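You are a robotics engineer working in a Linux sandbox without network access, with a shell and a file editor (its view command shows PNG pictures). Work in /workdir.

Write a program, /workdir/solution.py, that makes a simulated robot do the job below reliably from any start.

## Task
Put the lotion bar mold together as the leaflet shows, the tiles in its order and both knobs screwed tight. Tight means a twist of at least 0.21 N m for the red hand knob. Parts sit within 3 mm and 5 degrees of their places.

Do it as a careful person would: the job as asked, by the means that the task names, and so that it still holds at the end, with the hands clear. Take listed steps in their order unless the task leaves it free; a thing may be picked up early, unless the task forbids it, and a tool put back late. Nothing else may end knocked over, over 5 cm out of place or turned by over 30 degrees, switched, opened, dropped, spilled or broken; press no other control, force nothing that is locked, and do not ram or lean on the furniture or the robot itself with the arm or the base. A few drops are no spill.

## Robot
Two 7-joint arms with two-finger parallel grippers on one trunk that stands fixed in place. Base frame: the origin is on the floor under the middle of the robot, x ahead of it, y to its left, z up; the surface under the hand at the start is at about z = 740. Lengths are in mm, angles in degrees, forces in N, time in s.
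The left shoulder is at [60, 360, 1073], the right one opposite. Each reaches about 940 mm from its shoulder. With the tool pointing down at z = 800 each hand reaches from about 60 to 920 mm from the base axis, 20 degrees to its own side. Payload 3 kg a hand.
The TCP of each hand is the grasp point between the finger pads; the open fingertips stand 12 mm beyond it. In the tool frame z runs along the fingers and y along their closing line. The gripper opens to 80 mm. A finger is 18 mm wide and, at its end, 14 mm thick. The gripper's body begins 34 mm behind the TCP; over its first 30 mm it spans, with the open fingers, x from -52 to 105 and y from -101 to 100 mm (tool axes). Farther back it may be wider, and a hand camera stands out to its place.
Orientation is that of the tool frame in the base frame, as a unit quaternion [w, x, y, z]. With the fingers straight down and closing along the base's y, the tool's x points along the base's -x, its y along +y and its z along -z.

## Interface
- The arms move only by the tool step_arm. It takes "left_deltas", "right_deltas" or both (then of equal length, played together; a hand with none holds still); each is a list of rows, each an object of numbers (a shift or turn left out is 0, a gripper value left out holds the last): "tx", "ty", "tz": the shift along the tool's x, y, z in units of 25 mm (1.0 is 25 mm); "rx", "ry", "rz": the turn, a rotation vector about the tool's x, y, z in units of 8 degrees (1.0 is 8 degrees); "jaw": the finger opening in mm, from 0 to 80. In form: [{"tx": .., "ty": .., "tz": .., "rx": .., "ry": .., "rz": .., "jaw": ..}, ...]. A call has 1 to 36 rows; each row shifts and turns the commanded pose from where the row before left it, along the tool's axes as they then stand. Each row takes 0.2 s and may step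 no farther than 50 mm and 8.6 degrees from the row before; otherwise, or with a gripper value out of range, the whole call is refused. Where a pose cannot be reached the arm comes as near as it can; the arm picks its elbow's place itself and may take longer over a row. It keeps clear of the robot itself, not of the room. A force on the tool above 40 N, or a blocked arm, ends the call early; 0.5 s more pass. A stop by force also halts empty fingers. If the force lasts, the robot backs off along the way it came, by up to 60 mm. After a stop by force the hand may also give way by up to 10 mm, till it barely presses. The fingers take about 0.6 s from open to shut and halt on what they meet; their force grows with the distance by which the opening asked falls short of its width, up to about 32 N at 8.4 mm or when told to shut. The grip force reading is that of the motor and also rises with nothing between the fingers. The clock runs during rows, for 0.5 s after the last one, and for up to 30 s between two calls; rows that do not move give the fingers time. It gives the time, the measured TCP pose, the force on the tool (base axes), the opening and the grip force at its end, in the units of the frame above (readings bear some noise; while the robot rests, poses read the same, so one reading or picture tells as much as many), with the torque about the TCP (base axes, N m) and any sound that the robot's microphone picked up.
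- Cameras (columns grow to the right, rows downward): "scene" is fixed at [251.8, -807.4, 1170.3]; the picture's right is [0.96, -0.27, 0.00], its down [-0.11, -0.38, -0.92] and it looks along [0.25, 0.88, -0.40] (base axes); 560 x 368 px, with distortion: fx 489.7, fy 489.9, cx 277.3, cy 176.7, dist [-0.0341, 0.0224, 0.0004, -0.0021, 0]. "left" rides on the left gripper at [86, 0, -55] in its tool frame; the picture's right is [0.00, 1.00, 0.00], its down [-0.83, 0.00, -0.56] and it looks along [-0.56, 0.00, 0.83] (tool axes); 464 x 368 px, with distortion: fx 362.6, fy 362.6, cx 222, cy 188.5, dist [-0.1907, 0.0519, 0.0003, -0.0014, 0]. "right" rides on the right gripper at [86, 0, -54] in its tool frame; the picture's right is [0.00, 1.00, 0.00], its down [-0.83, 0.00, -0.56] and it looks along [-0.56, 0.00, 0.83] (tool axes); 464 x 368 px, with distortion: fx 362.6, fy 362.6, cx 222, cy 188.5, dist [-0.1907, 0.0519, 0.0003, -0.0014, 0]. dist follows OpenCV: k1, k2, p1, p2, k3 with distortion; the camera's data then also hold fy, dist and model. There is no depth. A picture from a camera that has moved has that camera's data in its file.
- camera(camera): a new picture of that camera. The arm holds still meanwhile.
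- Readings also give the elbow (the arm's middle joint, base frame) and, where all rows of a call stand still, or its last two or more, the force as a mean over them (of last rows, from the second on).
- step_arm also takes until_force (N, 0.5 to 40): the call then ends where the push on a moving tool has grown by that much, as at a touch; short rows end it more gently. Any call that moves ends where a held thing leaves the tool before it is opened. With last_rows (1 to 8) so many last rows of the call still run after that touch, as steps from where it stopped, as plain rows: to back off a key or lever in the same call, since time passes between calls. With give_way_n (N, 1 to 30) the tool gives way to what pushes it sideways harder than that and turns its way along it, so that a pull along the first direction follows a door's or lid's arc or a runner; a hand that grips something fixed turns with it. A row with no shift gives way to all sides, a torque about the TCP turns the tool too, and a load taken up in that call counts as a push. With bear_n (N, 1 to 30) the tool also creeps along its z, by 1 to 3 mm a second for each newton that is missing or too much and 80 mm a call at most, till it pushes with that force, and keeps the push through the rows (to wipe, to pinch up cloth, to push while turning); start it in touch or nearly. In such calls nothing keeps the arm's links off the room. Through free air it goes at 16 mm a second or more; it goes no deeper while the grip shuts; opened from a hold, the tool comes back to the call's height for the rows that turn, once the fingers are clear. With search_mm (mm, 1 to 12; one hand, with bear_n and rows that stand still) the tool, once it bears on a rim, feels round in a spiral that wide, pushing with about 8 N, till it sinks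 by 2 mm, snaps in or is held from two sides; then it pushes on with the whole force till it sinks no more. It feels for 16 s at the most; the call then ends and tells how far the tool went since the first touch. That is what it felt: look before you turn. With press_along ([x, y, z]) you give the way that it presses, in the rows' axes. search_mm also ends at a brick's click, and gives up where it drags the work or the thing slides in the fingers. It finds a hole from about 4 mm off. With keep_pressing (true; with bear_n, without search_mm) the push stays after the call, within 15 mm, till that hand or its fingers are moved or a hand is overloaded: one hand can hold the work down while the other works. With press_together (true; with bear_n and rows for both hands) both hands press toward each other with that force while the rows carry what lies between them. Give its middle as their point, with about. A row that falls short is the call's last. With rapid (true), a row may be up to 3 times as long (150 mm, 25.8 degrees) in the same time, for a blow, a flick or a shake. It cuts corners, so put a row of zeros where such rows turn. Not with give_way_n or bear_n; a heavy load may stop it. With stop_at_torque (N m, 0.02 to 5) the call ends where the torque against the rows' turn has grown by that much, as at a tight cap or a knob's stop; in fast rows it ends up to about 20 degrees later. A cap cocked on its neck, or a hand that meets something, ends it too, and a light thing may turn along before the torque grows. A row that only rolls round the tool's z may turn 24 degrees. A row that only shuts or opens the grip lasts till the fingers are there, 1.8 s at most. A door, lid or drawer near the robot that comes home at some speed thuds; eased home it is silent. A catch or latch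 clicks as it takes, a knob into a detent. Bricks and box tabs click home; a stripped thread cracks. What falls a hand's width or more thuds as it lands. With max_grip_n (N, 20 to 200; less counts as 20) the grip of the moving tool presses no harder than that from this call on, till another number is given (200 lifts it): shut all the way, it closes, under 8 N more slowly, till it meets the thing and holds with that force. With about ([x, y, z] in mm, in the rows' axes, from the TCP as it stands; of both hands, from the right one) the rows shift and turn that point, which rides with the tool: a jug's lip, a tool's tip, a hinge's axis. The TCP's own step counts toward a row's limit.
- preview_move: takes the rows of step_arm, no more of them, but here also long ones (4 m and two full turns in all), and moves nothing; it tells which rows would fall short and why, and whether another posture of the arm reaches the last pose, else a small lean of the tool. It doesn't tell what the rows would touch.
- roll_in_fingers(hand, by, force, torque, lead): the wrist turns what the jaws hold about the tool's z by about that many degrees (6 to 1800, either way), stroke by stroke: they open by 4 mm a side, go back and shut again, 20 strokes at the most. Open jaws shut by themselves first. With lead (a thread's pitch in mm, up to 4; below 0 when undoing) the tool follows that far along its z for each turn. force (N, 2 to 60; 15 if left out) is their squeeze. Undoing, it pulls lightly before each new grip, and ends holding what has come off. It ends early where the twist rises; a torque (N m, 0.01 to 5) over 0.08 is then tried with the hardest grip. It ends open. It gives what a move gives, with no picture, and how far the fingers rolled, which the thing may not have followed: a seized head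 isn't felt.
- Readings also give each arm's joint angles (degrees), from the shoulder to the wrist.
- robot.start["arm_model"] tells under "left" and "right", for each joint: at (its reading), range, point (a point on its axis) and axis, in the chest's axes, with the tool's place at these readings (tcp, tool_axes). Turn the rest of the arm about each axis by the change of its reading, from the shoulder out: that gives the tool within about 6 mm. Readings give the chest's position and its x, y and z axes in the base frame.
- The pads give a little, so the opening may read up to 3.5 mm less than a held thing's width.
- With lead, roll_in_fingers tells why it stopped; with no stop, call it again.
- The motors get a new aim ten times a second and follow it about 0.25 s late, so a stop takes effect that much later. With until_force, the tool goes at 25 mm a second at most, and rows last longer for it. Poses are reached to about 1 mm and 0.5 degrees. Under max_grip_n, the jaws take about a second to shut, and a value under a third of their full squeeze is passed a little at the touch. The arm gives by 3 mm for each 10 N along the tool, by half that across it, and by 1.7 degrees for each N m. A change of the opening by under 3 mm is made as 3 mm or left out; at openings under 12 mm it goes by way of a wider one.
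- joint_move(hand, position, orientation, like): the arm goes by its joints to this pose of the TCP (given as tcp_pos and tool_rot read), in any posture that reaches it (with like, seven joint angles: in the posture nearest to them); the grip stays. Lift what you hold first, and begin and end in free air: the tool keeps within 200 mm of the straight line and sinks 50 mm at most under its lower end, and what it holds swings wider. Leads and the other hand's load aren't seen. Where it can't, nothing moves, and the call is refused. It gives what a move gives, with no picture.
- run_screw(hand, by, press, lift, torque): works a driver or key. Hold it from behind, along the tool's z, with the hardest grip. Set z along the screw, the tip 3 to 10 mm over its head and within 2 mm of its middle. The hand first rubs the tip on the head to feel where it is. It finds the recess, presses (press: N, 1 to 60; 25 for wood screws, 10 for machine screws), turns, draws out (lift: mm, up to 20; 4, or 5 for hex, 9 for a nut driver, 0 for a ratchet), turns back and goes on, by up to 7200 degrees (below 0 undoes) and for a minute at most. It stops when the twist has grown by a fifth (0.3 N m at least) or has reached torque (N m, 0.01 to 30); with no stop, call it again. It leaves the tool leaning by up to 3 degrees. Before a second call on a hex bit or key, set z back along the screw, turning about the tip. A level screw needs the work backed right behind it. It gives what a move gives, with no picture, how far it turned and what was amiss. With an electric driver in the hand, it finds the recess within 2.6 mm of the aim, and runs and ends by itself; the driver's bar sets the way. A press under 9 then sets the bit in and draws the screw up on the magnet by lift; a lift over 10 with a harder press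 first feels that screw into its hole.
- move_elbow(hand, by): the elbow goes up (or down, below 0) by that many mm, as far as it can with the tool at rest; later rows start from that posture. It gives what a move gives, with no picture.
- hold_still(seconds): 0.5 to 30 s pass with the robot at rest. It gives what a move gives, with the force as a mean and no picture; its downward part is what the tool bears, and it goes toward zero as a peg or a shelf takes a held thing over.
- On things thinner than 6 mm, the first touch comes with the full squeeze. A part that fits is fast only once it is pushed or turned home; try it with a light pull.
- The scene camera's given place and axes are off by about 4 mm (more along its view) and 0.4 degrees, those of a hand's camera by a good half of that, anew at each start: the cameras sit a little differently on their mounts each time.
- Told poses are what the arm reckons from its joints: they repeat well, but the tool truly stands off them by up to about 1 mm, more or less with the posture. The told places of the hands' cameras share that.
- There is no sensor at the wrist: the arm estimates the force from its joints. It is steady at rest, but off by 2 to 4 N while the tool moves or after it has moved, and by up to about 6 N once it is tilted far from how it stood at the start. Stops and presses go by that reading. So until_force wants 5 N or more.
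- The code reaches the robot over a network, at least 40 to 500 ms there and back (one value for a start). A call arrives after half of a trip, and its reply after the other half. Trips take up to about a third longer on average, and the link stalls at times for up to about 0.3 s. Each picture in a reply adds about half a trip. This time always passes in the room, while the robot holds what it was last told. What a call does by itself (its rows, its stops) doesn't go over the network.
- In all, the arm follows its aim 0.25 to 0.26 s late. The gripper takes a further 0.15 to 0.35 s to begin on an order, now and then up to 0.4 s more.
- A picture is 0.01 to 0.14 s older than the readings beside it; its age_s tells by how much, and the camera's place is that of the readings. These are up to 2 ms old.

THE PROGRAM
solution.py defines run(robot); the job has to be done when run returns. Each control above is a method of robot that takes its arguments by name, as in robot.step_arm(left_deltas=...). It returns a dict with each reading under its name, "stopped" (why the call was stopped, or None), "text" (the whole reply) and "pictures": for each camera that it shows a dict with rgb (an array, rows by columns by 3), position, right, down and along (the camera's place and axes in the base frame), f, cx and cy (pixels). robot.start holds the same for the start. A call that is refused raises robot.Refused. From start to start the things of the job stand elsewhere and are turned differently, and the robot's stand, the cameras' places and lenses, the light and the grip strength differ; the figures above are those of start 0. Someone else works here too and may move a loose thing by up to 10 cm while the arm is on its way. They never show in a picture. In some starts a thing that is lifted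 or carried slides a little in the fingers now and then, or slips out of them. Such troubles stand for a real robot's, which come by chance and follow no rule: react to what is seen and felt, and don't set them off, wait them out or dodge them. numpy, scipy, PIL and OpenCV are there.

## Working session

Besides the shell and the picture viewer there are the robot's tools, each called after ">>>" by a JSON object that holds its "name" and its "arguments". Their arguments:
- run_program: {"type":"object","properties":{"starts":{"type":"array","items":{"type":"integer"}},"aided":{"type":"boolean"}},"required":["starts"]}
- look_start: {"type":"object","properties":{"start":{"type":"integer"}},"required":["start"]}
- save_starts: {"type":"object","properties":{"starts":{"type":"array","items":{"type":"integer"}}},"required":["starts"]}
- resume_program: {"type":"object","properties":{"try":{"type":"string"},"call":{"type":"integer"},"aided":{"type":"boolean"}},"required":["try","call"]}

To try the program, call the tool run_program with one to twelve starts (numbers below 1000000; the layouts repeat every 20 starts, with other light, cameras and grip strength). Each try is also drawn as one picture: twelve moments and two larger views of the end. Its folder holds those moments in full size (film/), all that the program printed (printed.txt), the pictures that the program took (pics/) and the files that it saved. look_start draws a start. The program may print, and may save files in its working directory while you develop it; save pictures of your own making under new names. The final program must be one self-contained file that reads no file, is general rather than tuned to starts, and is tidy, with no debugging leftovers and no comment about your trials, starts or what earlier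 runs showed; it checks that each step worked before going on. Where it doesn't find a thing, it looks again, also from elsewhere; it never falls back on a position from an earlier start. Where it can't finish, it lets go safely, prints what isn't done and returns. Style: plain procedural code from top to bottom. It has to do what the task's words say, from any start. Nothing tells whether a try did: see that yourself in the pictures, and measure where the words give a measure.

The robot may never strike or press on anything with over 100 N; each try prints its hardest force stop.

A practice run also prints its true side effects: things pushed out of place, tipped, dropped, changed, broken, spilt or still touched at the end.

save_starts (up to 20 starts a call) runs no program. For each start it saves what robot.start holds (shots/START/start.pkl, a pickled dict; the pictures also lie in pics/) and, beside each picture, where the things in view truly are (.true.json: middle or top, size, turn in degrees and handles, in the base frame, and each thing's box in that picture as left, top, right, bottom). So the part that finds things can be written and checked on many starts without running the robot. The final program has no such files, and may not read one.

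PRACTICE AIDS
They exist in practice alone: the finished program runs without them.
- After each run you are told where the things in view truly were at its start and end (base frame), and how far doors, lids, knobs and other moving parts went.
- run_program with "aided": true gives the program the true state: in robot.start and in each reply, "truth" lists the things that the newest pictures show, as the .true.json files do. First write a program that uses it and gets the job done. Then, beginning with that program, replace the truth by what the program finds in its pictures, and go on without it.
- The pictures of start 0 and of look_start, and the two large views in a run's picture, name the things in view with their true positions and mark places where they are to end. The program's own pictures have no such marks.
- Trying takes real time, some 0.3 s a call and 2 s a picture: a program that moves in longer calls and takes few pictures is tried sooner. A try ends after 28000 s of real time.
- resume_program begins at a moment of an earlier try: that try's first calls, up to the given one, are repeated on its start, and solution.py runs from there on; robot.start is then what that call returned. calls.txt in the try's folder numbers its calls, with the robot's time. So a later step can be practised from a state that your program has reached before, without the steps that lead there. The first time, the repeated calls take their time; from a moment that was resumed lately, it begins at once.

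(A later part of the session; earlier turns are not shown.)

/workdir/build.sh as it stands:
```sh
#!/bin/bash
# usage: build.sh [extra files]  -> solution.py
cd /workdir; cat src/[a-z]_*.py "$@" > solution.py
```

```bash
cd /workdir && cat src/d_find.py src/e_arm.py src/f_room.py
```

```text
# ---------------------------------------------------------------- finding things by their colours

TABLE = 740.0
BOARD_TOP = TABLE + 10
CELL = 2.0
FIELD = np.stack(np.meshgrid(np.arange(260, 940, CELL), np.arange(-540, 720, CELL), indexing="ij"), -1)

# hue, its tolerance, least and most saturation
COLOURS = {"yellow": (51, 14, 0.45, 1), "orange": (20, 8, 0.53, 1), "pink": (330, 19, 0.17, 0.55),
           "purple": (266, 24, 0.22, 1), "green": (131, 28, 0.22, 1), "red": (1, 11, 0.3, 1),
           "teal": (184, 16, 0.25, 1), "blue": (212, 11, 0.22, 0.7), "wood": (31, 10, 0.18, 0.6),
           "pale": (0, 180, 0, 0.21), "dark": (0, 180, 0, 0.25)}
TILE_COLOURS = ("yellow", "orange", "pink", "purple", "green")
ROW_LEVEL, ROW_PITCH = TABLE + 42, 25.0
RESTS = {"base": [(shift(), (300, 100), 20)], "frame": [(shift(z=8), (296, 78), 16)], "wall": [(shift(), (236, 8), 44)],
         "end": [(shift(), (92, 8), 38)], "divider": [(shift(), (92, 4), 38)], "tile": [(shift(z=-5), (54, 34), 7)],
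         "knob": [(shift(z=-5), (26, 26), 10)]}


def white_balance(views):
    """Gains that turn the pictures' nearly grey pixels grey and even out their brightness."""
    pixels = np.vstack([view["smooth"][::4, ::4].reshape(-1, 3) for view in views])
    brightness = np.median(pixels.max(1)) / 150
    pixels = pixels[(pixels.min(1) > 60) & (pixels.max(1) < 245)]
    gain = np.ones(3)
    for limit in (0.2, 0.12, 0.08):
        balanced = pixels * gain
        grey = pixels[np.ptp(balanced, axis=1) < limit * balanced.max(1)]
        if len(grey) > 100:
            gain = np.median(grey.mean(1, keepdims=True) / grey, axis=0)
    return gain / brightness


def colour_map(view, colour):
    """How well each pixel goes with a colour, from 0 to 1."""
    hue, saturation, value = np.moveaxis(view["hsv"], -1, 0)
    middle, tolerance, least, most = COLOURS[colour]
    inside = (np.abs(wrapped(hue - middle)) <= tolerance) & (saturation >= least) & (saturation <= most)
    return np.float32(inside * {"pale": value, "dark": np.clip(2.8 - 5 * value, 0, 1)}.get(colour, 1))


def overhead(views, colour, z, others):
    """A map of the field at the level z: how well each cell goes with a colour."""
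    points = np.dstack([FIELD, np.full(FIELD.shape[:2], z)])
    total, weight = np.zeros((2, *FIELD.shape[:2]), np.float32)
    for view in views:
        eye = view["camera"][:3, 3]
        below = eye + (points[::3, ::3] - eye) * (eye[2] - TABLE) / (eye[2] - z)
        seen = in_sight(view, below.reshape(-1, 3), others).reshape(below.shape[:2])
        seen = ndimage.binary_erosion(seen).repeat(3, 0).repeat(3, 1)[:len(points), :points.shape[1]]
        nearness = seen * (300 / np.linalg.norm(points - eye, axis=-1)) ** 4
        total += nearness * sample(colour_map(view, colour), project(view, points))
        weight += nearness
    return total / np.maximum(weight, 1e-6)


def rectangles(picture, size, window, count):
    """The best places (score, x, y, yaw) of a rectangle, less its window, that stands out in a map."""
    inner, hole = (tuple(int(side / CELL) // 2 * 2 + 1 for side in sides) for sides in (size, window))
    outer = (inner[0] + 6, inner[1] + 6)
    rows, columns = np.nonzero(picture > 0.1)
    if not len(rows):
        return []
    middle = np.array([rows.min() + rows.max(), columns.min() + columns.max()]) / 2
    half = int(np.hypot(np.ptp(rows), np.ptp(columns)) / 2) + 8
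    reach, places = np.array(outer) * 2 // 3, []
    for yaw in np.arange(0, 180, np.clip(400 / size[0], 2, 10)):
        axes = turn(z=yaw)[:2, :2]
        warp = np.c_[axes, middle - axes @ [half, half]]
        turned = cv2.warpAffine(picture, warp[::-1], (2 * half, 2 * half), flags=cv2.INTER_LINEAR | cv2.WARP_INVERSE_MAP)
        whole, face, gap = (cv2.boxFilter(turned, -1, sides, normalize=False) for sides in (outer, inner, hole))
        area = float(np.prod(inner) - np.prod(hole))
        score = (face - gap) / area - (whole - face + gap) / float(np.prod(outer) - area)
        for _ in range(count):
            _, best, _, peak = cv2.minMaxLoc(score)
            places.append((best, *(FIELD[0, 0] + CELL * (warp @ (*peak, 1))), yaw))
            cv2.rectangle(score, peak - reach, peak + reach, 0, -1)
    kept = []
    for place in sorted(places, reverse=True):
        offsets = [turn(z=-other[3])[:2, :2] @ np.subtract(place[1:3], other[1:3]) for other in kept]
        if place[0] > 0.08 and all((np.abs(offset) > np.add(size, 16) / 2).any() for offset in offsets):
            kept.append(place)
    return kept[:count]


def colour_share(views, kind, colour, pose, others):
    """The share of a part's body that shows its colour, where it is in sight."""
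    points = apply(pose, SHAPES[kind]["inner"][::1 + len(SHAPES[kind]["inner"]) // 400])
    shown = [sample(colour_map(view, colour), project(view, points)[None])[0][in_sight(view, points, others)] > 0
             for view in views]
    shown = np.concatenate(shown)
    return shown.mean() if len(shown) > 10 else 0.0


def find_board(views):
    blue = ndimage.binary_opening(overhead(views, "blue", BOARD_TOP, ()) > 0.5, iterations=2)
    labels, count = ndimage.label(ndimage.binary_dilation(blue, iterations=8))
    if count == 0:
        return None
    largest = labels == 1 + np.bincount(labels.ravel())[1:].argmax()
    (x, y), (first, second), yaw = cv2.minAreaRect(np.float32(FIELD[blue & largest]))
    return flat_pose(x, y, BOARD_TOP, yaw + 90 * (second > first))


def read_leaflet(views):
    """The leaflet's pose, and the tiles' colours from left to right in its picture from above."""
    for view in views:
        spots = []
        for colour in TILE_COLOURS:
            _, _, stats, centres = cv2.connectedComponentsWithStats(np.uint8(colour_map(view, colour)))
            large = 1 + np.argsort(-stats[1:, cv2.CC_STAT_AREA])[:5]
            spots.append([(*on_level(view, centres[i], ROW_LEVEL)[0], colour) for i in large
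                          if stats[i, cv2.CC_STAT_AREA] > 60 and in_picture(view, centres[i], 22)])
        for row in itertools.product(*spots):
            row = sorted(row, key=lambda spot: -spot[1])
            places = np.array([spot[:3] for spot in row])
            step = (places[4] - places[0]) / 4
            if abs(length(step) - ROW_PITCH) < 3 and np.abs(np.diff(places, axis=0) - step).max() < 4:
                pose = flat_pose(*places.mean(0), np.degrees(np.arctan2(step[1], step[0])))
                return pose @ turn(x=60) @ shift(-102, -49, 0), [spot[3] for spot in row]
    return None, None


def find_parts(views, kind, colour, count, others):
    """The poses of up to count parts of a kind, the likeliest first."""
    found = []
    for rest, size, top in RESTS[kind]:
        picture = overhead(views, colour, BOARD_TOP + top, others)
        for score, x, y, yaw in rectangles(picture, size, (200, 54) if kind == "frame" else (0, 0), count + 3):
            pose, share = fit(views, SHAPES[kind], flat_pose(x, y, BOARD_TOP, yaw) @ rest, others,
                              search=(6, 6, 12, 0, 0, 0), freedom=(5, 5, 5, 1, 1, 3))
            if kind in ("tile", "knob"):
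                likely = score > 0.55 or (score > 0.35 and share > 0.55)
            else:
                likely = share > 0.48
            if likely and colour_share(views, kind, colour, pose, others) > 0.6:
                found.append((score * share, pose))
    return [pose for _, pose in sorted(found, key=lambda pair: -pair[0])[:count]]


# ---------------------------------------------------------------- moving an arm
# An arm's poses are kept as its camera reckons them; "aim" is the pose last commanded.

DOWN = turn(y=180)
SIDE = {"left": 1, "right": -1}
OPEN = 80.0


def tool_pose(x, y, z, yaw=0.0, tilt=0.0):
    """Fingers down. At yaw 0 the camera is on the robot's side; tilt raises it."""
    return flat_pose(x, y, z, yaw) @ turn(y=tilt) @ DOWN


def take_reading(arm, reply):
    hand = arm["hand"]
    w, x, y, z = reply[hand + "_tool_rot"]
    arm["pose"] = shift(*(reply[hand + "_tcp_pos"] + arm["offset"]))
    arm["pose"][:3, :3] = Rotation.from_quat([x, y, z, w]).as_matrix()
    arm["opening"], arm["force"] = reply[hand + "_width"], np.array(reply[hand + "_ft_force"])
    arm["joints"], arm["stopped"] = reply[hand + "_joint angles"], reply["stopped"]


def new_arm(robot, hand):
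    told = make_view(robot.start["pictures"][hand], OPEN, MOUNT)["tool"][:3, 3]
    arm = {"robot": robot, "hand": hand, "offset": told - robot.start[hand + "_tcp_pos"], "mount": MOUNT,
           "gain": 1.0, "load": None, "held": None}
    take_reading(arm, robot.start)
    arm["aim"] = arm["pose"]
    return arm


def between(start, goal, pace):
    """Poses from start to goal, at most pace mm and 8 degrees apart."""
    step = difference(goal, start)
    count = max(1, int(np.ceil(max(length(step[:3]) / pace, length(step[3:]) / 8))))
    return [nudged(start, step * (i + 1) / count) for i in range(count)]


def rows_through(poses):
    rows = []
    for here, there in zip(poses, poses[1:]):
        local = inverse(here) @ there
        values = np.r_[local[:3, 3] / 25, rotation_vector(local) / 8]
        rows.append(dict(zip(("tx", "ty", "tz", "rx", "ry", "rz"), values.tolist())))
    return rows


def move(arm, *path, jaw=None, pace=40.0, rest=1, **options):
    """Sets the fingers, moves through the poses, then rests for some rows. Tells whether the tool got there."""
    poses = [arm["aim"]] * (1 if jaw is None else 2)
    for goal in path:
        if not np.allclose(goal, poses[-1]):
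            poses += between(poses[-1], goal, pace)
    rows = rows_through(poses) + [{} for _ in range(max(rest, len(poses) == 1))]
    if jaw is not None:
        rows[0] = {"jaw": float(jaw)}
    for first in range(0, len(rows), 36):
        take_reading(arm, arm["robot"].step_arm(**{arm["hand"] + "_deltas": rows[first:first + 36]}, **options))
        miss = difference(arm["pose"], poses[min(first + 36, len(poses) - 1)])
        if arm["stopped"] or length(miss[:3]) > 6 or length(miss[3:]) > 3:
            arm["aim"] = arm["pose"]
            return False
    arm["aim"] = nudged(poses[-1], 0.5 * miss)
    return True


def look(arm):
    picture = arm["robot"].camera(camera=arm["hand"])["pictures"][arm["hand"]]
    return make_view(picture, arm["opening"], arm["mount"], arm["gain"])


# ---------------------------------------------------------------- reach and room for the hand

FLOOR, HOVER, HIGH = TABLE + 72, TABLE + 110, TABLE + 220
UPPER_ARM, FOREARM, REACH = 327.0, 393.0, 700.0


def skin(box, spacing):
    """Points on the faces of a box."""
    axes = [np.linspace(low, high, 2 + int((high - low) // spacing)) for low, high in np.reshape(box, (3, 2))]
    points = np.stack(np.meshgrid(*axes), -1).reshape(-1, 3)
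    return points[((points == points.min(0)) | (points == points.max(0))).any(1)]


FINGER = np.vstack([skin((-9, 9, 0, 14.5, -6, FINGERTIP), 3)]
                   + [skin((-10, 10, 6, 16 + 0.66 * (-6 - z), z, z + 1), 4) for z in (-10, -14, -18, -22, -28)])
PALM = np.vstack([skin((-22, 22, -101, 101, -70, -34), 7), skin((-53, -22, -40, 40, -70, -44), 7),
                  skin((22, 112, -25, 25, -70, -50), 7), skin((-60, 112, -101, 101, -130, -70), 20),
                  skin((-60, 60, -60, 60, -260, -130), 20)])


def hand_points(opening):
    finger = FINGER + (0, opening / 2, 0)
    return np.vstack([finger, finger * (1, -1, 1), PALM])


def room(points, others):
    """The least distance, up to 30 mm, from points to the table and the other (shape, pose) pairs."""
    least = min(30.0, points[:, 2].min() - TABLE)
    for form, pose in others:
        local, boxes = apply(inverse(pose), points), form["boxes"]
        near = local[((local > boxes[:, :, 0].min(0) - 30) & (local < boxes[:, :, 1].max(0) + 30)).all(1), None]
        if len(near):
            out = np.maximum(boxes[:, :, 0] - near, near - boxes[:, :, 1])
            least = min(least, (np.linalg.norm(np.maximum(out, 0), axis=2) + np.minimum(out.max(2), 0)).min())
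    return least


def bearing(hand, tool):
    """The direction from the shoulder in which the wrist is at the middle of its range."""
    return np.degrees(np.arctan2(tool[1, 3] - 360 * SIDE[hand], tool[0, 3] - 60)) - 45 * SIDE[hand]


def wrist_turn(hand, tool, about=0.0):
    """How far the wrist is turned from the middle of its range."""
    return about + wrapped(np.degrees(np.arctan2(-tool[0, 1], tool[1, 1])) - bearing(hand, tool) - about)


def cross(a, b):
    return np.array([a[1] * b[2] - a[2] * b[1], a[2] * b[0] - a[0] * b[2], a[0] * b[1] - a[1] * b[0]])


def posture(hand, tool):
    """How far the arm stretches to hold the tool at a pose with its elbow up, and about which joint angles it has."""
    side, fingers = SIDE[hand], tool[:3, 2]
    flange = tool[:3, 3] - 207 * fingers - (60, 360 * side, 1073)
    forearm = flange * (1, 1, 0) - (0, 0, 300)
    for _ in range(3):
        hinge = cross(forearm, fingers)
        hinge /= max(length(hinge), 1e-9)
        wrist = flange - 88 * cross(hinge, -fingers)
        stretch, azimuth = length(wrist), np.arctan2(wrist[1], wrist[0])
        rise = np.arcsin(wrist[2] / stretch)
        upper, lower = (np.arccos(np.clip((stretch ** 2 + a * a - b * b) / (2 * stretch * a), -1, 1))
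                        for a, b in ((UPPER_ARM, FOREARM), (FOREARM, UPPER_ARM)))
        drop = lower - rise + 0.21
        forearm = np.array([np.cos(drop) * np.cos(azimuth), np.cos(drop) * np.sin(azimuth), -np.sin(drop)])
    level = np.array([-np.sin(azimuth), np.cos(azimuth), 0])
    joints = [-side * azimuth, 1.315 - rise - upper, 0, upper + lower + 0.467,
              -side * np.arctan2(cross(level, hinge) @ forearm, level @ hinge), np.arccos(np.clip(forearm @ fingers, -1, 1)),
              side * np.arctan2(cross(tool[:3, 1], hinge) @ fingers, tool[:3, 1] @ hinge)]
    joints = np.degrees(joints)
    joints[6] = wrapped(joints[6] + 45) - 45
    return stretch, joints


def effort(hand, tool):
    """A cost for holding the tool at a pose: infinite out of reach, where the strain passes 1."""
    stretch, joints = posture(hand, tool)
    strain = max(0.0, (stretch - REACH) / 60 + 1, (joints[0] - 40) / 17, (joints[3] - 155) / 15,
                 (abs(joints[4]) - 20) / 50, (abs(joints[6] + 45) - 90) / 60)
    return np.inf if strain > 1 else 3 * strain ** 2 + abs(joints[6] + 45) / 90


def obstacles(things, *but):
    return [(SHAPES[thing["kind"]], thing["pose"]) for thing in things if not any(thing is one for one in but)]


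def raised(pose, z):
    return shift(z=max(0.0, z - pose[2, 3])) @ pose


def route(job, arm, goal):
    """The lowest way to goal that keeps hand and load clear and the wrist within its range."""
    points = hand_points(arm["opening"])[::4]
    if arm["load"]:
        points = np.vstack([points, apply(arm["held"], SHAPES[arm["load"]["kind"]]["points"][::4])])
    others = obstacles(job["things"], arm["load"])
    lowest = FLOOR - min((points @ pose[2, :3]).min() for pose in (arm["aim"], goal))
    best = (-np.inf,)
    for back, rise in itertools.product((0, 60, 120, 180), (0, 25, 50, 100)):
        first, last = raised(arm["aim"], lowest + rise), raised(goal, lowest + rise)
        yaws = [bearing(arm["hand"], pose) + wrist_turn(arm["hand"], pose, about)
                for pose, about in ((first, SIDE[arm["hand"]] * (arm["joints"][6] + 45)), (last, 0))]
        middle = nudged(first, np.r_[last[:3, 3] - first[:3, 3], 0, 0, yaws[1] - yaws[0]] / 2)
        way = [first, *([shift(-back) @ pose for pose in (first, middle, last)] if back else [middle]), last]
        space = min(room(apply(pose, points), others) for a, b in zip(way, way[1:]) for pose in between(a, b, 20))
        best = max(best, (space, way), key=lambda pair: pair[0])
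        if space > 16:
            break
    return best[1] + [goal]


def swing(arm, goal):
    """Rises, and goes by the joints to high over goal, which also brings the elbow back over the arm's line."""
    hand, goal = arm["hand"], raised(goal, HIGH)
    if arm["aim"][2, 3] < HIGH - 10:
        move(arm, raised(arm["aim"], HIGH), rest=0)
    x, y, z, w = Rotation.from_matrix(goal[:3, :3]).as_quat().tolist()
    try:
        take_reading(arm, arm["robot"].joint_move(hand=hand, position=(goal[:3, 3] - arm["offset"]).tolist(),
                                                  orientation=[w, x, y, z], like=posture(hand, goal)[1].tolist()))
    except arm["robot"].Refused:
        return
    arm["aim"] = arm["pose"]


def go(job, arm, goal):
    if arm["load"] is None and (max(arm["pose"][2, 3], goal[2, 3]) > HIGH + 40 or abs(arm["joints"][2]) > 30):
        swing(arm, goal)
    return move(arm, *route(job, arm, goal))


def park(job, arm):
    rest = tool_pose(400, 380 * SIDE[arm["hand"]], 1060)
    if length(difference(arm["pose"], rest)[:3]) > 20:
        go(job, arm, rest)


def travel(job, arm, goal, jaw=None):
    """Takes the other arm out of the way, and this one to goal; there it sets the fingers."""
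    for other in job["arms"]:
        if other is not arm:
            park(job, other)
    return go(job, arm, goal) and (jaw is None or abs(arm["opening"] - jaw) < 3 or move(arm, jaw=jaw))
```

```bash
cd /workdir && cat src/g_grip.py src/h_measure.py dev_log.py ev.py
```

```text
# ---------------------------------------------------------------- choosing a grip
# A grip is the tool's pose in the part's frame.

# the middle of a pair of faces with y across them, their distance, and half their sides
PINCHES = {"tile": [(shift(z=6) @ turn(z=90), 54, (17, 6)), (shift(z=6), 34, (27, 6))],
           "wall": [(shift(z=22), 8, (118, 22))], "end": [(shift(z=19), 8, (46, 19))],
           "divider": [(shift(z=19), 4, (46, 19))], "frame": [(shift(0, y, 4), 12, (100, 4)) for y in (-33, 33)],
           "knob": [(shift(z=12) @ turn(z=a), 32, (8, 5)) for a in range(0, 180, 30)]}
# along the tool's x, the best first: the camera has to see a tile's far edge and the end of the frame's window
OFFSETS = {"tile": (-2, 2, -6, 6, -10, 12, -16), "wall": (0,), "end": (0, -16, 16), "divider": (0, -8, 8), "frame": (36,),
           "knob": (0, -4, 4)}
PAD = np.array([(x, 0, z) for x in np.linspace(-8, 8, 5) for z in np.arange(-7.75, FINGERTIP, 0.5)])
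TIP = np.array([(x, 0, FINGERTIP) for x in (-9, 9)])
PICK_GAP, RELEASE_GAP = 11.0, 6.0


def bottom(kind, pose):
    return apply(pose, SHAPES[kind]["points"])[:, 2].min()


def grips(part):
    """Grips that the part offers as it lies, each with its cost, the cheapest first."""
    kind, found = part["kind"], []
    ground = bottom(kind, part["pose"])
    for (pinch, width, half), flip, angle in itertools.product(PINCHES[kind], (0, 180), np.arange(0, 360, 7.5)):
        square = turn(z=flip) @ turn(y=angle) @ DOWN
        tool = part["pose"] @ pinch @ square
        tilt = 180 - lean(tool)
        if abs(tool[2, 1]) > 0.5 or tilt > 58:
            continue
        for offset, back in itertools.product(OFFSETS[kind], np.arange(-3.75, half[1] + 16, 1.5)):
            local = square @ shift(offset, 0, -back)
            grip = pinch @ local
            touching = (np.abs(apply(local, PAD)[:, ::2]) < half).all(1)
            cover = touching.mean() * 360 / (4 * min(half[0], 9) * min(half[1], 10))
            if cover > 0.3 and apply(part["pose"] @ grip, TIP)[:, 2].min() > ground + 1:
                cost = 9 * (1 - cover) + abs(offset - OFFSETS[kind][0]) / 8 + tilt / 10 - back / 20
                found.append({"cost": cost, "grip": grip, "width": width})
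    return sorted(found, key=lambda one: one["cost"])


def crowding(tool, opening, others):
    """A cost for the hand's nearness to other things: infinite where it would touch."""
    space = room(apply(shift(z=2) @ tool, hand_points(min(opening, OPEN))), others)
    return np.inf if space < 0.8 else max(0.0, 4 - space) ** 2 / 2


def seat_plan(job, part, seat, limit):
    """The cheapest way, under limit, to take the part to its seat in one grip."""
    others, best = obstacles(job["things"], part), {"cost": limit}
    seats = [seat @ turn(z=a) for a in range(0, 360, 30 if part["kind"] == "knob" else 180)]
    for one in grips(part):
        if one["cost"] >= best["cost"]:
            break
        if lean(one["grip"]) < (160 if part["kind"] == "knob" else 145):
            continue
        start, near = part["pose"] @ one["grip"], None
        for arm, turned in itertools.product(job["arms"], seats):
            end = job["base"]["pose"] @ turned @ one["grip"]
            cost = one["cost"] + effort(arm["hand"], start) + effort(arm["hand"], end) + part["trouble"][arm["hand"]]
            if cost < best["cost"] and near is None:
                near = crowding(start, one["width"] + PICK_GAP, others)
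            if cost < best["cost"] and cost + near < best["cost"]:
                cost += near + crowding(end, one["width"] + RELEASE_GAP, others)
                if cost < best["cost"]:
                    best = dict(one, cost=cost, arm=arm, part=part, seat=turned)
    return best if "arm" in best else None


def laid_down(kind, grip, tilt, level):
    """The tool's pose over the origin, at yaw 0, when the part that it holds touches the level."""
    tool = tool_pose(0, 0, 0, 0, tilt)
    return shift(z=level - bottom(kind, tool @ inverse(grip))) @ tool


def regrip_plan(job, part):
    """The cheapest way to set the part down on a free spot, upright or at least a quarter turn nearer to it."""
    kind, others, best = part["kind"], obstacles(job["things"], part), {"cost": np.inf}
    wanted = 90 if lean(part["pose"]) > 135 else 0
    for one in grips(part):
        if one["cost"] >= best["cost"]:
            break
        start, points = part["pose"] @ one["grip"], hand_points(one["width"])
        cost, arm = min(((effort(arm["hand"], start) + part["trouble"][arm["hand"]], arm) for arm in job["arms"]),
                        key=lambda pair: pair[0])
        ends = []
        for tilt in np.arange(-40, 61, 2.5):
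            tool = laid_down(kind, one["grip"], tilt, 0)
            if (points @ tool[2, :3]).min() + tool[2, 3] > 2:
                ends.append(((lean(tool @ inverse(one["grip"])) - wanted) ** 2 / (10 if wanted else 20), tilt))
        short, tilt = min(ends, default=(np.inf, 0))
        cost += one["cost"] + short
        if cost < best["cost"]:
            cost += crowding(start, one["width"] + PICK_GAP, others)
        if cost < best["cost"]:
            best = dict(one, cost=cost, arm=arm, part=part, seat=None, tilt=tilt)
    return best if "arm" in best else None


def free_spot(job, arm, tilt):
    """The tool's pose at which the load stands on the board, with room around both."""
    part, grip = arm["load"], inverse(arm["held"])
    others = obstacles([thing for thing in job["things"] if thing is not job["board"]], part)
    tool = laid_down(part["kind"], grip, tilt, BOARD_TOP)
    x, y = (tool @ arm["held"])[:2, 3]
    halo, spots = skin((-40, 40, -40, 40, BOARD_TOP + 3, BOARD_TOP + 3), 8) + (0, 0, 100), []
    for u, v in itertools.product(range(-280, 281, 20), range(-110, 111, 20)):
        place = shift(*apply(job["board"]["pose"], (u, v, 0))[:2])
        space = room(apply(place, halo), [(form, shift(z=100) @ pose) for form, pose in others])
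        for yaw in range(0, 360, 30):
            goal = place @ turn(z=yaw) @ shift(-x, -y) @ tool
            distance = length(place[:2, 3] - part["pose"][:2, 3])
            spots.append(((30 - space) / 3 + effort(arm["hand"], goal) + distance / 150, goal))
    points = hand_points(OPEN)
    spots.sort(key=lambda spot: spot[0])
    return next((goal for cost, goal in spots if cost < np.inf and room(apply(goal, points), others) > 10), None)


# ---------------------------------------------------------------- surveying and measuring

STOCK = (("base", "wood", 1), ("frame", "dark", 1), ("wall", "pale", 2), ("end", "teal", 2), ("divider", "pale", 4),
         ("knob", "red", 2), *(("tile", colour, 1) for colour in TILE_COLOURS))
LOOKOUTS = {"left": ((430, 290, 1110, 28), (530, 420, 1110, 28), (530, 160, 1110, 28), (560, 130, 1060, 5), (560, 380, 1060, 5)),
            "right": ((430, -110, 1110, 28), (530, -240, 1110, 28), (530, 20, 1110, 28), (560, 50, 1060, 5), (560, -200, 1060, 5))}
LIES = {"tile": [turn(x=a) @ turn(z=b) for a, b in ((0, 0), (18, 0), (-18, 0), (18, 90), (-18, 90), (90, 0), (90, 90))],
        "knob": [turn(x=a) @ turn(z=b) for a in (0, 52, 90, 180) for b in (0, 30)]}
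MIDDLE = {"tile": (0, 0, 6), "knob": (0, 0, 11)}
# how far over its seat a part begins to engage
ENTRY = {"tile": 5, "wall": 6, "end": 38, "divider": 38, "frame": 21, "knob": 13}


def new_thing(kind, pose, colour=None):
    return {"kind": kind, "pose": pose, "home": pose, "colour": colour, "seat": None, "inspected": kind not in MIDDLE,
            "trouble": {"left": 0.0, "right": 0.5}}


def seated(job):
    return [thing for thing in job["things"] if thing["seat"] is not None]


def loose(job, kind, colour):
    return [thing for thing in job["things"] if (thing["kind"], thing["colour"]) == (kind, colour) and thing["seat"] is None]


def mold_shape(job, but=None):
    return joined([(SHAPES[thing["kind"]], thing["seat"]) for thing in seated(job) if thing is not but])


def move_mold(job, pose):
    for thing in seated(job):
        thing["pose"] = pose @ thing["seat"]


def overview(job):
    """Pictures of the whole table from both hands; each round takes them from other places."""
    views, angle = [], 2.4 * job["rounds"]
    aside = shift(50 * np.sin(angle), 50 * np.cos(angle) - 50, 0)
    for arm in job["arms"]:
        own = []
        for x, y, z, tilt in LOOKOUTS[arm["hand"]]:
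            travel(job, arm, aside @ tool_pose(x, y, z, 25 * np.sin(angle), tilt), jaw=OPEN)
            own.append(look(arm))
        if arm["mount"] is MOUNT:
            arm["mount"], arm["gain"] = camera_mount(own), white_balance(own)
        views += [make_view(view["picture"], view["opening"], arm["mount"], arm["gain"]) for view in own]
    job["rounds"] += 1
    return views


def stripe_in_front(views, pose):
    """The base's pose, turned so that its red stripe lies at its -y."""
    def redness(turned):
        points = apply(turned, [(x, -46, BASE_TOP) for x in range(-90, 91, 5)])
        return sum((sample(colour_map(view, "red"), project(view, points)[None])[0] * in_sight(view, points, ())).sum()
                   for view in views)
    return max((pose, pose @ turn(z=180)), key=redness)


def find_scene(job, views):
    """Finds the leaflet, the board and the base. Tells whether all three were found."""
    leaflet, job["order"] = read_leaflet(views)
    board = find_board(views)
    bases = find_parts(views, "base", "wood", 1, [] if leaflet is None else [(SHAPES["leaflet"], leaflet)])
    if leaflet is None or board is None or not bases:
        return False
    job["board"], job["base"] = new_thing("board", board), new_thing("base", stripe_in_front(views, bases[0]))
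    job["base"]["seat"] = np.eye(4)
    job["things"] = [new_thing("leaflet", leaflet), job["board"], job["base"]]
    return True


def find_loose(job, views):
    """Forgets the loose parts and finds them anew."""
    job["things"] = [thing for thing in job["things"] if thing["colour"] is None or thing["seat"] is not None]
    for kind, colour, count in STOCK[1:]:
        count -= sum((thing["kind"], thing["colour"]) == (kind, colour) for thing in seated(job))
        others = obstacles([thing for thing in job["things"] if thing["kind"] in ("leaflet", "base", "wall")
                            or thing["seat"] is not None])
        for pose in find_parts(views, kind, colour, count, others) if count else ():
            if kind in ("wall", "end", "divider"):
                pose = flat_pose(*pose[:2, 3], job["base"]["pose"][2, 3], heading(pose))
            job["things"].append(new_thing(kind, pose, colour))
            if kind + " stand" in SHAPES and job["rounds"] == 1:
                job["things"].append(new_thing(kind + " stand", pose))


def viewpoints(job, arm, target, distance):
    """Two tool poses from which the camera sees the target from different sides."""
    others, points, poses = obstacles(job["things"]), hand_points(OPEN)[::3], []
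    for yaw, tilt in itertools.product(range(0, 360, 15), (0, 15)):
        tool = tool_pose(0, 0, 0, yaw, tilt)
        camera = tool @ MOUNT
        tool[:3, 3] = target - distance * camera[:3, 2] - camera[:3, 3]
        eye = {"camera": tool @ MOUNT}
        blocked = any(hidden(eye, target[None] + (0, 0, 12), form, pose, 0)[0] and length(pose[:3, 3] - target) > 25
                      for form, pose in others)
        if room(apply(tool, points), others) > 20:
            poses.append((effort(arm["hand"], tool) + tilt / 15 + 3 * blocked, yaw, tool))
    pairs = [(a[0] + b[0], a[2], b[2]) for a, b in itertools.combinations(poses, 2) if abs(wrapped(a[1] - b[1])) >= 75]
    return min(pairs, key=lambda pair: pair[0], default=(np.inf,))


def look_around(job, target, distance):
    """Pictures of the target from two sides, by the empty hand that gets there best."""
    ways = [(viewpoints(job, arm, target, distance), arm) for arm in job["arms"] if arm["load"] is None]
    (cost, *poses), arm = min(ways, key=lambda pair: pair[0][0] + (pair[1]["pose"][2, 3] > HIGH + 40))
    views = []
    for pose in sorted(poses, key=lambda pose: length(difference(pose, arm["pose"])[3:])) if cost < np.inf else ():
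        travel(job, arm, pose, jaw=OPEN)
        views.append(look(arm))
    return views


def measure_mold(job):
    """Measures the base and what sits on it from close by. Tells whether it was there."""
    base = job["base"]
    views = look_around(job, apply(base["pose"], (0, 0, BASE_TOP)), 260)
    if not views:
        return False
    pose, share = fit(views, mold_shape(job), base["pose"], obstacles(job["things"], *seated(job)),
                      search=(8, 8, 4, 0, 0, 3), freedom=(5, 5, 5, 0.3, 0.3, 3))
    if share > 0.45:
        move_mold(job, pose)
    return share > 0.45


def blob(view, colour, point, reach):
    """The patch of a colour that lies nearest to a point, or None if there is none within reach."""
    mask = cv2.morphologyEx(np.uint8(colour_map(view, colour) > 0), cv2.MORPH_CLOSE, np.ones((3, 3)))
    _, labels, stats, centres = cv2.connectedComponentsWithStats(cv2.morphologyEx(mask, cv2.MORPH_OPEN, np.ones((3, 3))))
    scale = view["focal"][0] / length(point - view["camera"][:3, 3])
    distances = np.linalg.norm(centres - project(view, point[None]), axis=1) / scale
    distances[(stats[:, cv2.CC_STAT_AREA] < 150 * scale ** 2) | (np.arange(len(stats)) == 0)] = np.inf
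    return labels == distances.argmin() if distances.min() < reach else None


def overlap(views, masks, kind, pose):
    """How well the part's outline at this pose covers the patches: the shared area over the joint area."""
    shares = []
    for view, mask in zip(views, masks):
        corners = cv2.convexHull(np.int32(16 * project(view, apply(pose, SHAPES[kind]["points"]))))
        drawn = cv2.fillConvexPoly(np.zeros(mask.shape, np.uint8), corners, 1, shift=4) > 0
        shares.append(np.count_nonzero(drawn & mask) / np.count_nonzero(drawn | mask))
    return np.mean(shares)


def hole_shows(views, pose):
    """Above 0 where a knob's dark hole shows as it should at this pose, below 0 where it is missing."""
    votes = []
    for view in views:
        sight = apply(inverse(pose), view["camera"][:3, 3])
        hole, ring = (sample(view["smooth"][..., 0], project(view, apply(pose, circle(0, 0, 0, radius, 16)[0][:, :3]))[None]).mean()
                      for radius in (2.2, 6.7))
        votes.append(np.clip(5 * (0.85 - hole / ring), -1, 1) * (sight[2] < -0.4 * length(sight)))
    return np.mean(votes)


def lying_pose(views, kind, colour, near, others):
    """The pose of a tile or knob near a point, whichever way up it lies, or None."""
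    masks = [blob(view, colour, near, 45) for view in views]
    if not views or any(mask is None for mask in masks):
        return None
    matrix, pull = 0.001 * np.eye(3), 0.001 * near
    for view, mask in zip(views, masks):
        eye = view["camera"][:3, 3]
        ray = on_level(view, np.argwhere(mask).mean(0)[::-1], TABLE)[0] - eye
        across = np.eye(3) - np.outer(ray, ray) / (ray @ ray)
        matrix, pull = matrix + across, pull + across @ eye
    middle = np.linalg.solve(matrix, pull)
    results = []
    for rest in LIES[kind]:
        guesses = [shift(*middle) @ turn(z=yaw) @ rest @ inverse(shift(*MIDDLE[kind])) for yaw in range(0, 360, 10)]
        guess = max(guesses, key=lambda pose: overlap(views, masks, kind, pose))
        pose, share = fit(views, SHAPES[kind], guess, others, search=(2, 2, 2, 0, 0, 6), freedom=(4, 4, 4, 10, 10, 10))
        hole = hole_shows(views, pose) if kind == "knob" else 0
        results.append((share + 2 * overlap(views, masks, kind, pose) + 0.3 * hole, pose))
    score, pose = max(results, key=lambda result: result[0])
    if lean(pose) < (4 if kind == "tile" else 9):
        pose = flat_pose(*pose[:3, 3], heading(pose))
    return pose if score > 1.9 else None


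def inspect(job, part):
    """Looks closely at how a tile or knob lies. Tells whether it was there."""
    near = apply(part["pose"], MIDDLE[part["kind"]])
    pose = lying_pose(look_around(job, near, 200), part["kind"], part["colour"], near, obstacles(job["things"], part))
    if pose is not None:
        part["pose"], part["inspected"] = pose, True
    return pose is not None


def remeasure(job, views, part, reach):
    """Corrects a resting part's place on its level. Tells whether it was there."""
    others = obstacles(job["things"], part)
    level = turn(*rotation_vector(inverse(part["pose"]))) @ turn(z=heading(part["pose"]))
    pose, share = fit(views, SHAPES[part["kind"]], part["pose"], others, search=(reach, reach, 1, 0, 0, reach / 2),
                      freedom=(reach, reach, 0.7, 0.2, 0.1, reach), pivot=level)
    there = (share > (0.3 if part["kind"] == "knob" else 0.5)
             and colour_share(views, part["kind"], part["colour"], pose, others) > 0.6)
    if there:
        part["pose"] = pose
    return there


def measure_load(arm, views):
    """Corrects the held part's pose in the hand: as gripped, slid, or slid and turned. Tells whether it is there."""
    part, pads, results = arm["load"], inverse(arm["held"]) @ shift(z=5), []
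    in_hand = [dict(view, tool=np.eye(4), camera=arm["mount"]) for view in views]
    for handicap, search, (x, z, pitch) in ((0, None, (0.6, 0.6, 0.4)), (0.1, (0, 0, 10, 0, 0, 0), (0.6, 6, 0.4)),
                                            (0.18, (2, 0, 10, 0, 12, 0), (1.5, 6, 8))):
        pose, share = fit(in_hand, SHAPES[part["kind"]], arm["held"], (), search, (x, 0.25, z, 0.15, pitch, 0.15), pads)
        results.append((share * colour_share(in_hand, part["kind"], part["colour"], pose, ()) - handicap, pose))
    score, pose = max(results, key=lambda result: result[0])
    if score > 0.2:
        part["pose"], arm["held"] = views[-1]["tool"] @ pose, pose
    return score > 0.2


def mold_in_view(job, views, but=None):
    """The base's pose as these pictures show it, or None."""
    form, others = mold_shape(job, but), obstacles(job["things"], *(thing for thing in seated(job) if thing is not but))
    pose, share = None, 0.0
    for enough, search in ((1, None), (1, (5, 5, 2, 0, 0, 1)), (0.52, (12, 12, 0, 0, 0, 5))):
        if share < enough:
            found = fit(views, form, job["base"]["pose"], others, search, freedom=(4, 4, 1, 0.2, 0.2, 2))
            pose, share = max((pose, share), found, key=lambda result: result[1])
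    if share < 0.38:
        return None
    step = difference(pose, job["base"]["pose"])
    move_mold(job, nudged(job["base"]["pose"], step * (1, 1, 0, 0, 0, 1)))
    return pose


def misfit(job, views, part, seat):
    """The pose of a part that is in or over its seat, in the seat's frame, or None."""
    part["pose"] = job["base"]["pose"] @ seat
    mold = mold_in_view(job, views, part) if views else None
    if mold is None:
        return None
    knob, half, results = part["kind"] == "knob", ENTRY[part["kind"]] / 2, []
    starts = ((3 * knob, None, 0.05), (half, (3, 3, half + 2, 0, 0 if knob else 4, 0), 0))
    for (height, search, favour), yaw in itertools.product(starts, (-20, 0, 20) if knob else (0,)):
        pose, share = fit(views, SHAPES[part["kind"]], mold @ seat @ flat_pose(0, 0, height, yaw),
                          obstacles(job["things"], part), search, freedom=(2, 2, 3, 2, 2, 8 if knob else 2))
        results.append((share + favour, pose))
    share, part["pose"] = max(results, key=lambda result: result[0])
    return inverse(mold @ seat) @ part["pose"] if share > 0.45 else None


# ---- development hooks
import pickle as _pk, time as _time, base64 as _b64, zlib as _zl
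np.set_printoptions(suppress=True, linewidth=220, precision=2)
_LOG = open("log.txt", "w")
_N = {"view": 0, "call": 0, "t": 0}
def log(*a):
    print(f"[{_N['call']} {_N['t']:.0f}s]", *a, file=_LOG, flush=True)
class _Spy:
    def __init__(self, robot): self._r = robot; self.start = robot.start; self.Refused = robot.Refused
    def __getattr__(self, name):
        f = getattr(self._r, name)
        def g(**k):
            _N["call"] += 1
            try: r = f(**k)
            except self._r.Refused as e:
                log("EVENT REFUSED", name, str(e)[:200].replace(" ", "_")); raise
            _N["t"] = r.get("time_s", _N["t"]); _N["last"] = r
            if name == "camera":
                _N["pic"] = r["pictures"]
                if "truth" in r: _N["truth"] = r["truth"]
            else:
                rest = " / ".join(l for l in r["text"].splitlines() if not l.startswith(("left_", "right_", "chest", "time_s", "stopped", "left joints", "right joints", "stops so far")))
                st = (r["stopped"] or "")
                if name not in ("step_arm", "joint_move") or rest or (st and "by as much as was asked" not in st):
                    log("  REPLY", name, {a: b for a, b in k.items() if "deltas" not in a}, st[:300], "|", rest)
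            return r
        return g
def _short(x):
    if isinstance(x, np.ndarray) and x.shape == (4, 4): return f"<{x[:3,3].round(1)} h{heading(x):.1f} l{lean(x):.1f}>"
    if isinstance(x, dict) and "hand" in x and "aim" in x: return x["hand"]
    if isinstance(x, dict) and "kind" in x: return f"{x['colour']} {x['kind']} {_short(x['pose'])}"
    if isinstance(x, dict) and "grip" in x: return f"PLAN {_short(x['part'])} {x['arm']['hand']} cost {x['cost']:.1f} grip {_short(x['grip'])} w{x['width']} tilt {x.get('tilt')} seat {_short(x['seat'])}"
    if isinstance(x, dict): return ""
    if isinstance(x, (list, tuple)): return "[" + " ".join(_short(y) for y in x[:6] if not isinstance(y, tuple)) + "]"
    if isinstance(x, float): return f"{x:.2f}"
    return str(x)
def _wrap(name, args=True):
    f = globals()[name]
    def g(*a, **k):
        t = _time.process_time(); r = f(*a, **k)
        log(name.upper(), *([_short(x) for x in a] if args else []), "->", _short(r), f"({_time.process_time() - t:.1f}s)")
        return r
    globals()[name] = g
for _n in ("choose", "pick", "insert", "sits", "push_home", "measure_mold", "inspect", "free_spot", "line_up", "misfit", "turn_knob", "search_for", "set_down", "see_home", "press_down"):
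    if _n in globals(): _wrap(_n, _n not in ("choose", "pick", "insert"))
_move, _look, _new_arm = move, look, new_arm
def new_arm(robot, hand): return _new_arm(_Spy(robot), hand)
def move(arm, *path, **k):
    goal = path[-1] if path else arm["aim"]
    ok = _move(arm, *path, **k)
    log(" move", arm["hand"][0], goal[:3, 3].round(1), "miss", difference(arm["pose"], goal), "F", arm["force"], "w", arm["opening"], "elb", np.round(_N["last"][arm["hand"] + "_elbow"]), "q", np.round(_N["last"][arm["hand"] + "_joint angles"]).astype(int), k, "" if ok else "NOT")
    return ok
def look(arm):
    v = _look(arm)
    v["n"] = _N["view"]; _N["view"] += 1
    _pk.dump({"picture": _N["pic"][arm["hand"]], "opening": arm["opening"], "mount": arm["mount"], "hand": arm["hand"], "truth": _N.get("truth"), "gain": arm.get("gain")}, open(f"v{v['n']:03d}.pkl", "wb"))
    log(" look", v["n"])
    return v
_swing = swing
def swing(arm, goal):
    _swing(arm, goal)
    log(" swing", arm["hand"][0], raised(goal, HIGH)[:3, 3].round(1), "miss", difference(arm["pose"], raised(goal, HIGH)), "q", np.round(arm["joints"]).astype(int))
_bear_down = bear_down
def bear_down(arm, **k):
    a = arm["pose"]; _bear_down(arm, **k); log("EVENT", ("search" if k else "bear") + "(" + ",".join(f"{x:.0f}" for x in difference(arm["pose"], a)[:3]) + ")")
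_measure_load = measure_load
def measure_load(arm, views):
    a = arm["held"]; r = _measure_load(arm, views); d = difference(arm["held"], a)
    if not r or length(d[:3]) > 2 or length(d[3:]) > 2: log("EVENT", f"slid({d[0]:.0f},{d[2]:.0f},{d[4]:.0f})" if r else "load-unseen")
    return r
_fit = fit
def _kind(form): return next((a for a, b in SHAPES.items() if b is form), "mold")
def fit(views, form, guess, others, search, freedom, pivot=np.eye(4)):
    k = dict(search=search, freedom=freedom, pivot=pivot)
    r = _fit(views, form, guess, others, **k)
    if all("n" in v for v in views):
        l = inverse(guess) @ r[0]
        log("   fit", _kind(form), [v["n"] for v in views], np.r_[l[:3, 3], rotation_vector(l)], round(r[1], 2))
        _pk.dump(([v["n"] for v in views], _kind(form), guess, r, [(_kind(f), p) for f, p in others], k), _FITLOG); _FITLOG.flush()
    return r
_FITLOG = open("fits.pkl", "wb")
_find_loose = find_loose
def find_loose(job, views):
    r = _find_loose(job, views)
    log("FOUND", "; ".join(f"{t['colour']} {t['kind']} {t['pose'][:3,3].round().astype(int)}" for t in job["things"] if t["colour"] and t["seat"] is None))
    return r
_mount = mount
def mount(job, kind, colour, *a):
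    state = dict(job, arms=[{k: v for k, v in arm.items() if k != "robot"} for arm in job["arms"]])
    _pk.dump((_N["call"], state), open(f"state{_N['call']:04d}.pkl", "wb"))
    log("MOUNT", kind, colour)
    return _mount(job, kind, colour, *a)
_tighten = tighten
def tighten(job):
    state = dict(job, arms=[{k: v for k, v in arm.items() if k != "robot"} for arm in job["arms"]])
    _pk.dump((_N["call"], state), open(f"state{_N['call']:04d}.pkl", "wb"))
    log("MOUNT tighten")
    return _tighten(job)
_prepare = prepare
def prepare(robot):
    if "_STATE" not in globals(): return _prepare(robot)
    _N["call"], job = _pk.loads(_zl.decompress(_b64.b64decode(_STATE)))
    for arm in job["arms"]: arm["robot"] = _Spy(robot); arm.setdefault("joints", [0, 0, 0, 0, 0, 0, SIDE[arm["hand"]] * arm.get("wrist", 0) - 45])
    for thing in job["things"]: thing.setdefault("home", thing["pose"])
    return job
"""ev.py RUNDIR...: one line per mount, only those with something unusual (-a: all)"""
import sys,re
every='-a' in sys.argv
for run in [a for a in sys.argv[1:] if a[0]!='-']:
    print('==',run, open(run+'/printed.txt').read().strip()[-200:])
    cur=['start']; odd=False; press=''; out=[]
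    def flush():
        if odd or every:
            s=' '.join(cur); print('  ',s if len(s)<700 else s[:700]+'...')
    for l in open(run+'/log.txt'):
        m=re.match(r'\[(\d+) (\d+)s\]\s+(.*)',l); 
        if not m: continue
        c,t,r=m.groups(); r=re.sub(' +',' ',r)
        if r.startswith('MOUNT'): flush(); cur=[f'[{c}]',r[6:]+':']; odd=False; picks=0
        elif r.startswith('CHOOSE'):
            m=re.search(r'(left|right) cost (\S+) grip <.*? l(\S+)> w(\S+) tilt (\S+)',r)
            cur.append(f"plan({m[1][0]} c{m[2]} t{180-float(m[3]):.0f} w{m[4]}{'' if m[5]=='None' else ' REGRIP'})" if m else 'NOPLAN'); odd|=not m or m[5]!='None'
        elif r.startswith('look'): view=r.split()[1]
        elif r.startswith('PICK') and 'held' not in r: cur.append(f"PICK-{r.split()[2]}@{c}v{view}"); odd=True
        elif r.startswith('PUSH_HOME'): x=float(r.split('-> ')[1].split()[0]); cur.append(f'push{x:.0f}'); odd|=abs(x)>2.5 and 'knob' not in cur[1]
        elif r.startswith('LINE_UP') and 'None' in r.split('->')[1]: cur.append(f'LOST@{c}v{view}'); odd=True
        elif r.startswith('PRESS_DOWN'): cur.append(f'PRESSDOWN@{c}'); odd=True
        elif r.startswith('SET_DOWN'): cur.append(f'setdown@{c}')
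        elif r.startswith('SITS') and 'False' in r: cur.append(f'NOTSIT@{c}v{view}'); odd=True
        elif r.startswith(('INSPECT','MEASURE_MOLD')) and 'False' in r: cur.append(f'{r.split()[0]}-no@{c}v{view}'); odd=True
        elif r.startswith('FOUND'): cur.append(f'survey@{c}v{view}({r.count(";")+1})'); odd|=cur[0]!='start' or r.count(';')!=15
        elif r.startswith('TURN_KNOB'): cur.append('T' if 'True' in r else 't'); odd=True
        elif r.startswith('EVENT'): cur.append(r[6:40]+f'@{c}v{view}'); odd|='bear' not in r
        elif r.startswith('REPLY'):
            m=re.search(r'hardest press.*?(\d+ N)()',r)
            if m and m[0]!=press: press=m[0]; cur.append(f'PRESS({m[1]},{m[2]})@{c}'); odd=True
            r=re.sub(r'hardest press.*?so far: \d+ N','',r); r=re.sub(r'^REPLY \w+ \{.*?\}','',r); r=re.sub(r'fingers rolled.*','',r).strip(' |/')
            if 'since the first touch' in r: r=''
            r=re.sub(r'stopped in row (\d+).*the held thing left the tool.*',r'SLIP\1',r)
            if r and 'by as much' not in r and 'stops so far' not in r[:14]:
                r=re.sub(r'hand out of reach.*?\(row \d+: (.*?)( \(1 is|;).*',r'REACH \1',r)[:70]
                if not cur[-1].startswith('{'+r): cur.append('{'+r+'}@'+c)
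                odd=True
    flush()
```

```bash
cd /workdir && ./build.sh dev_log.py && python -c "import ast;ast.parse(open('solution.py').read())" && echo ok; rm -f log.txt fits.pkl
```

```text
ok
```

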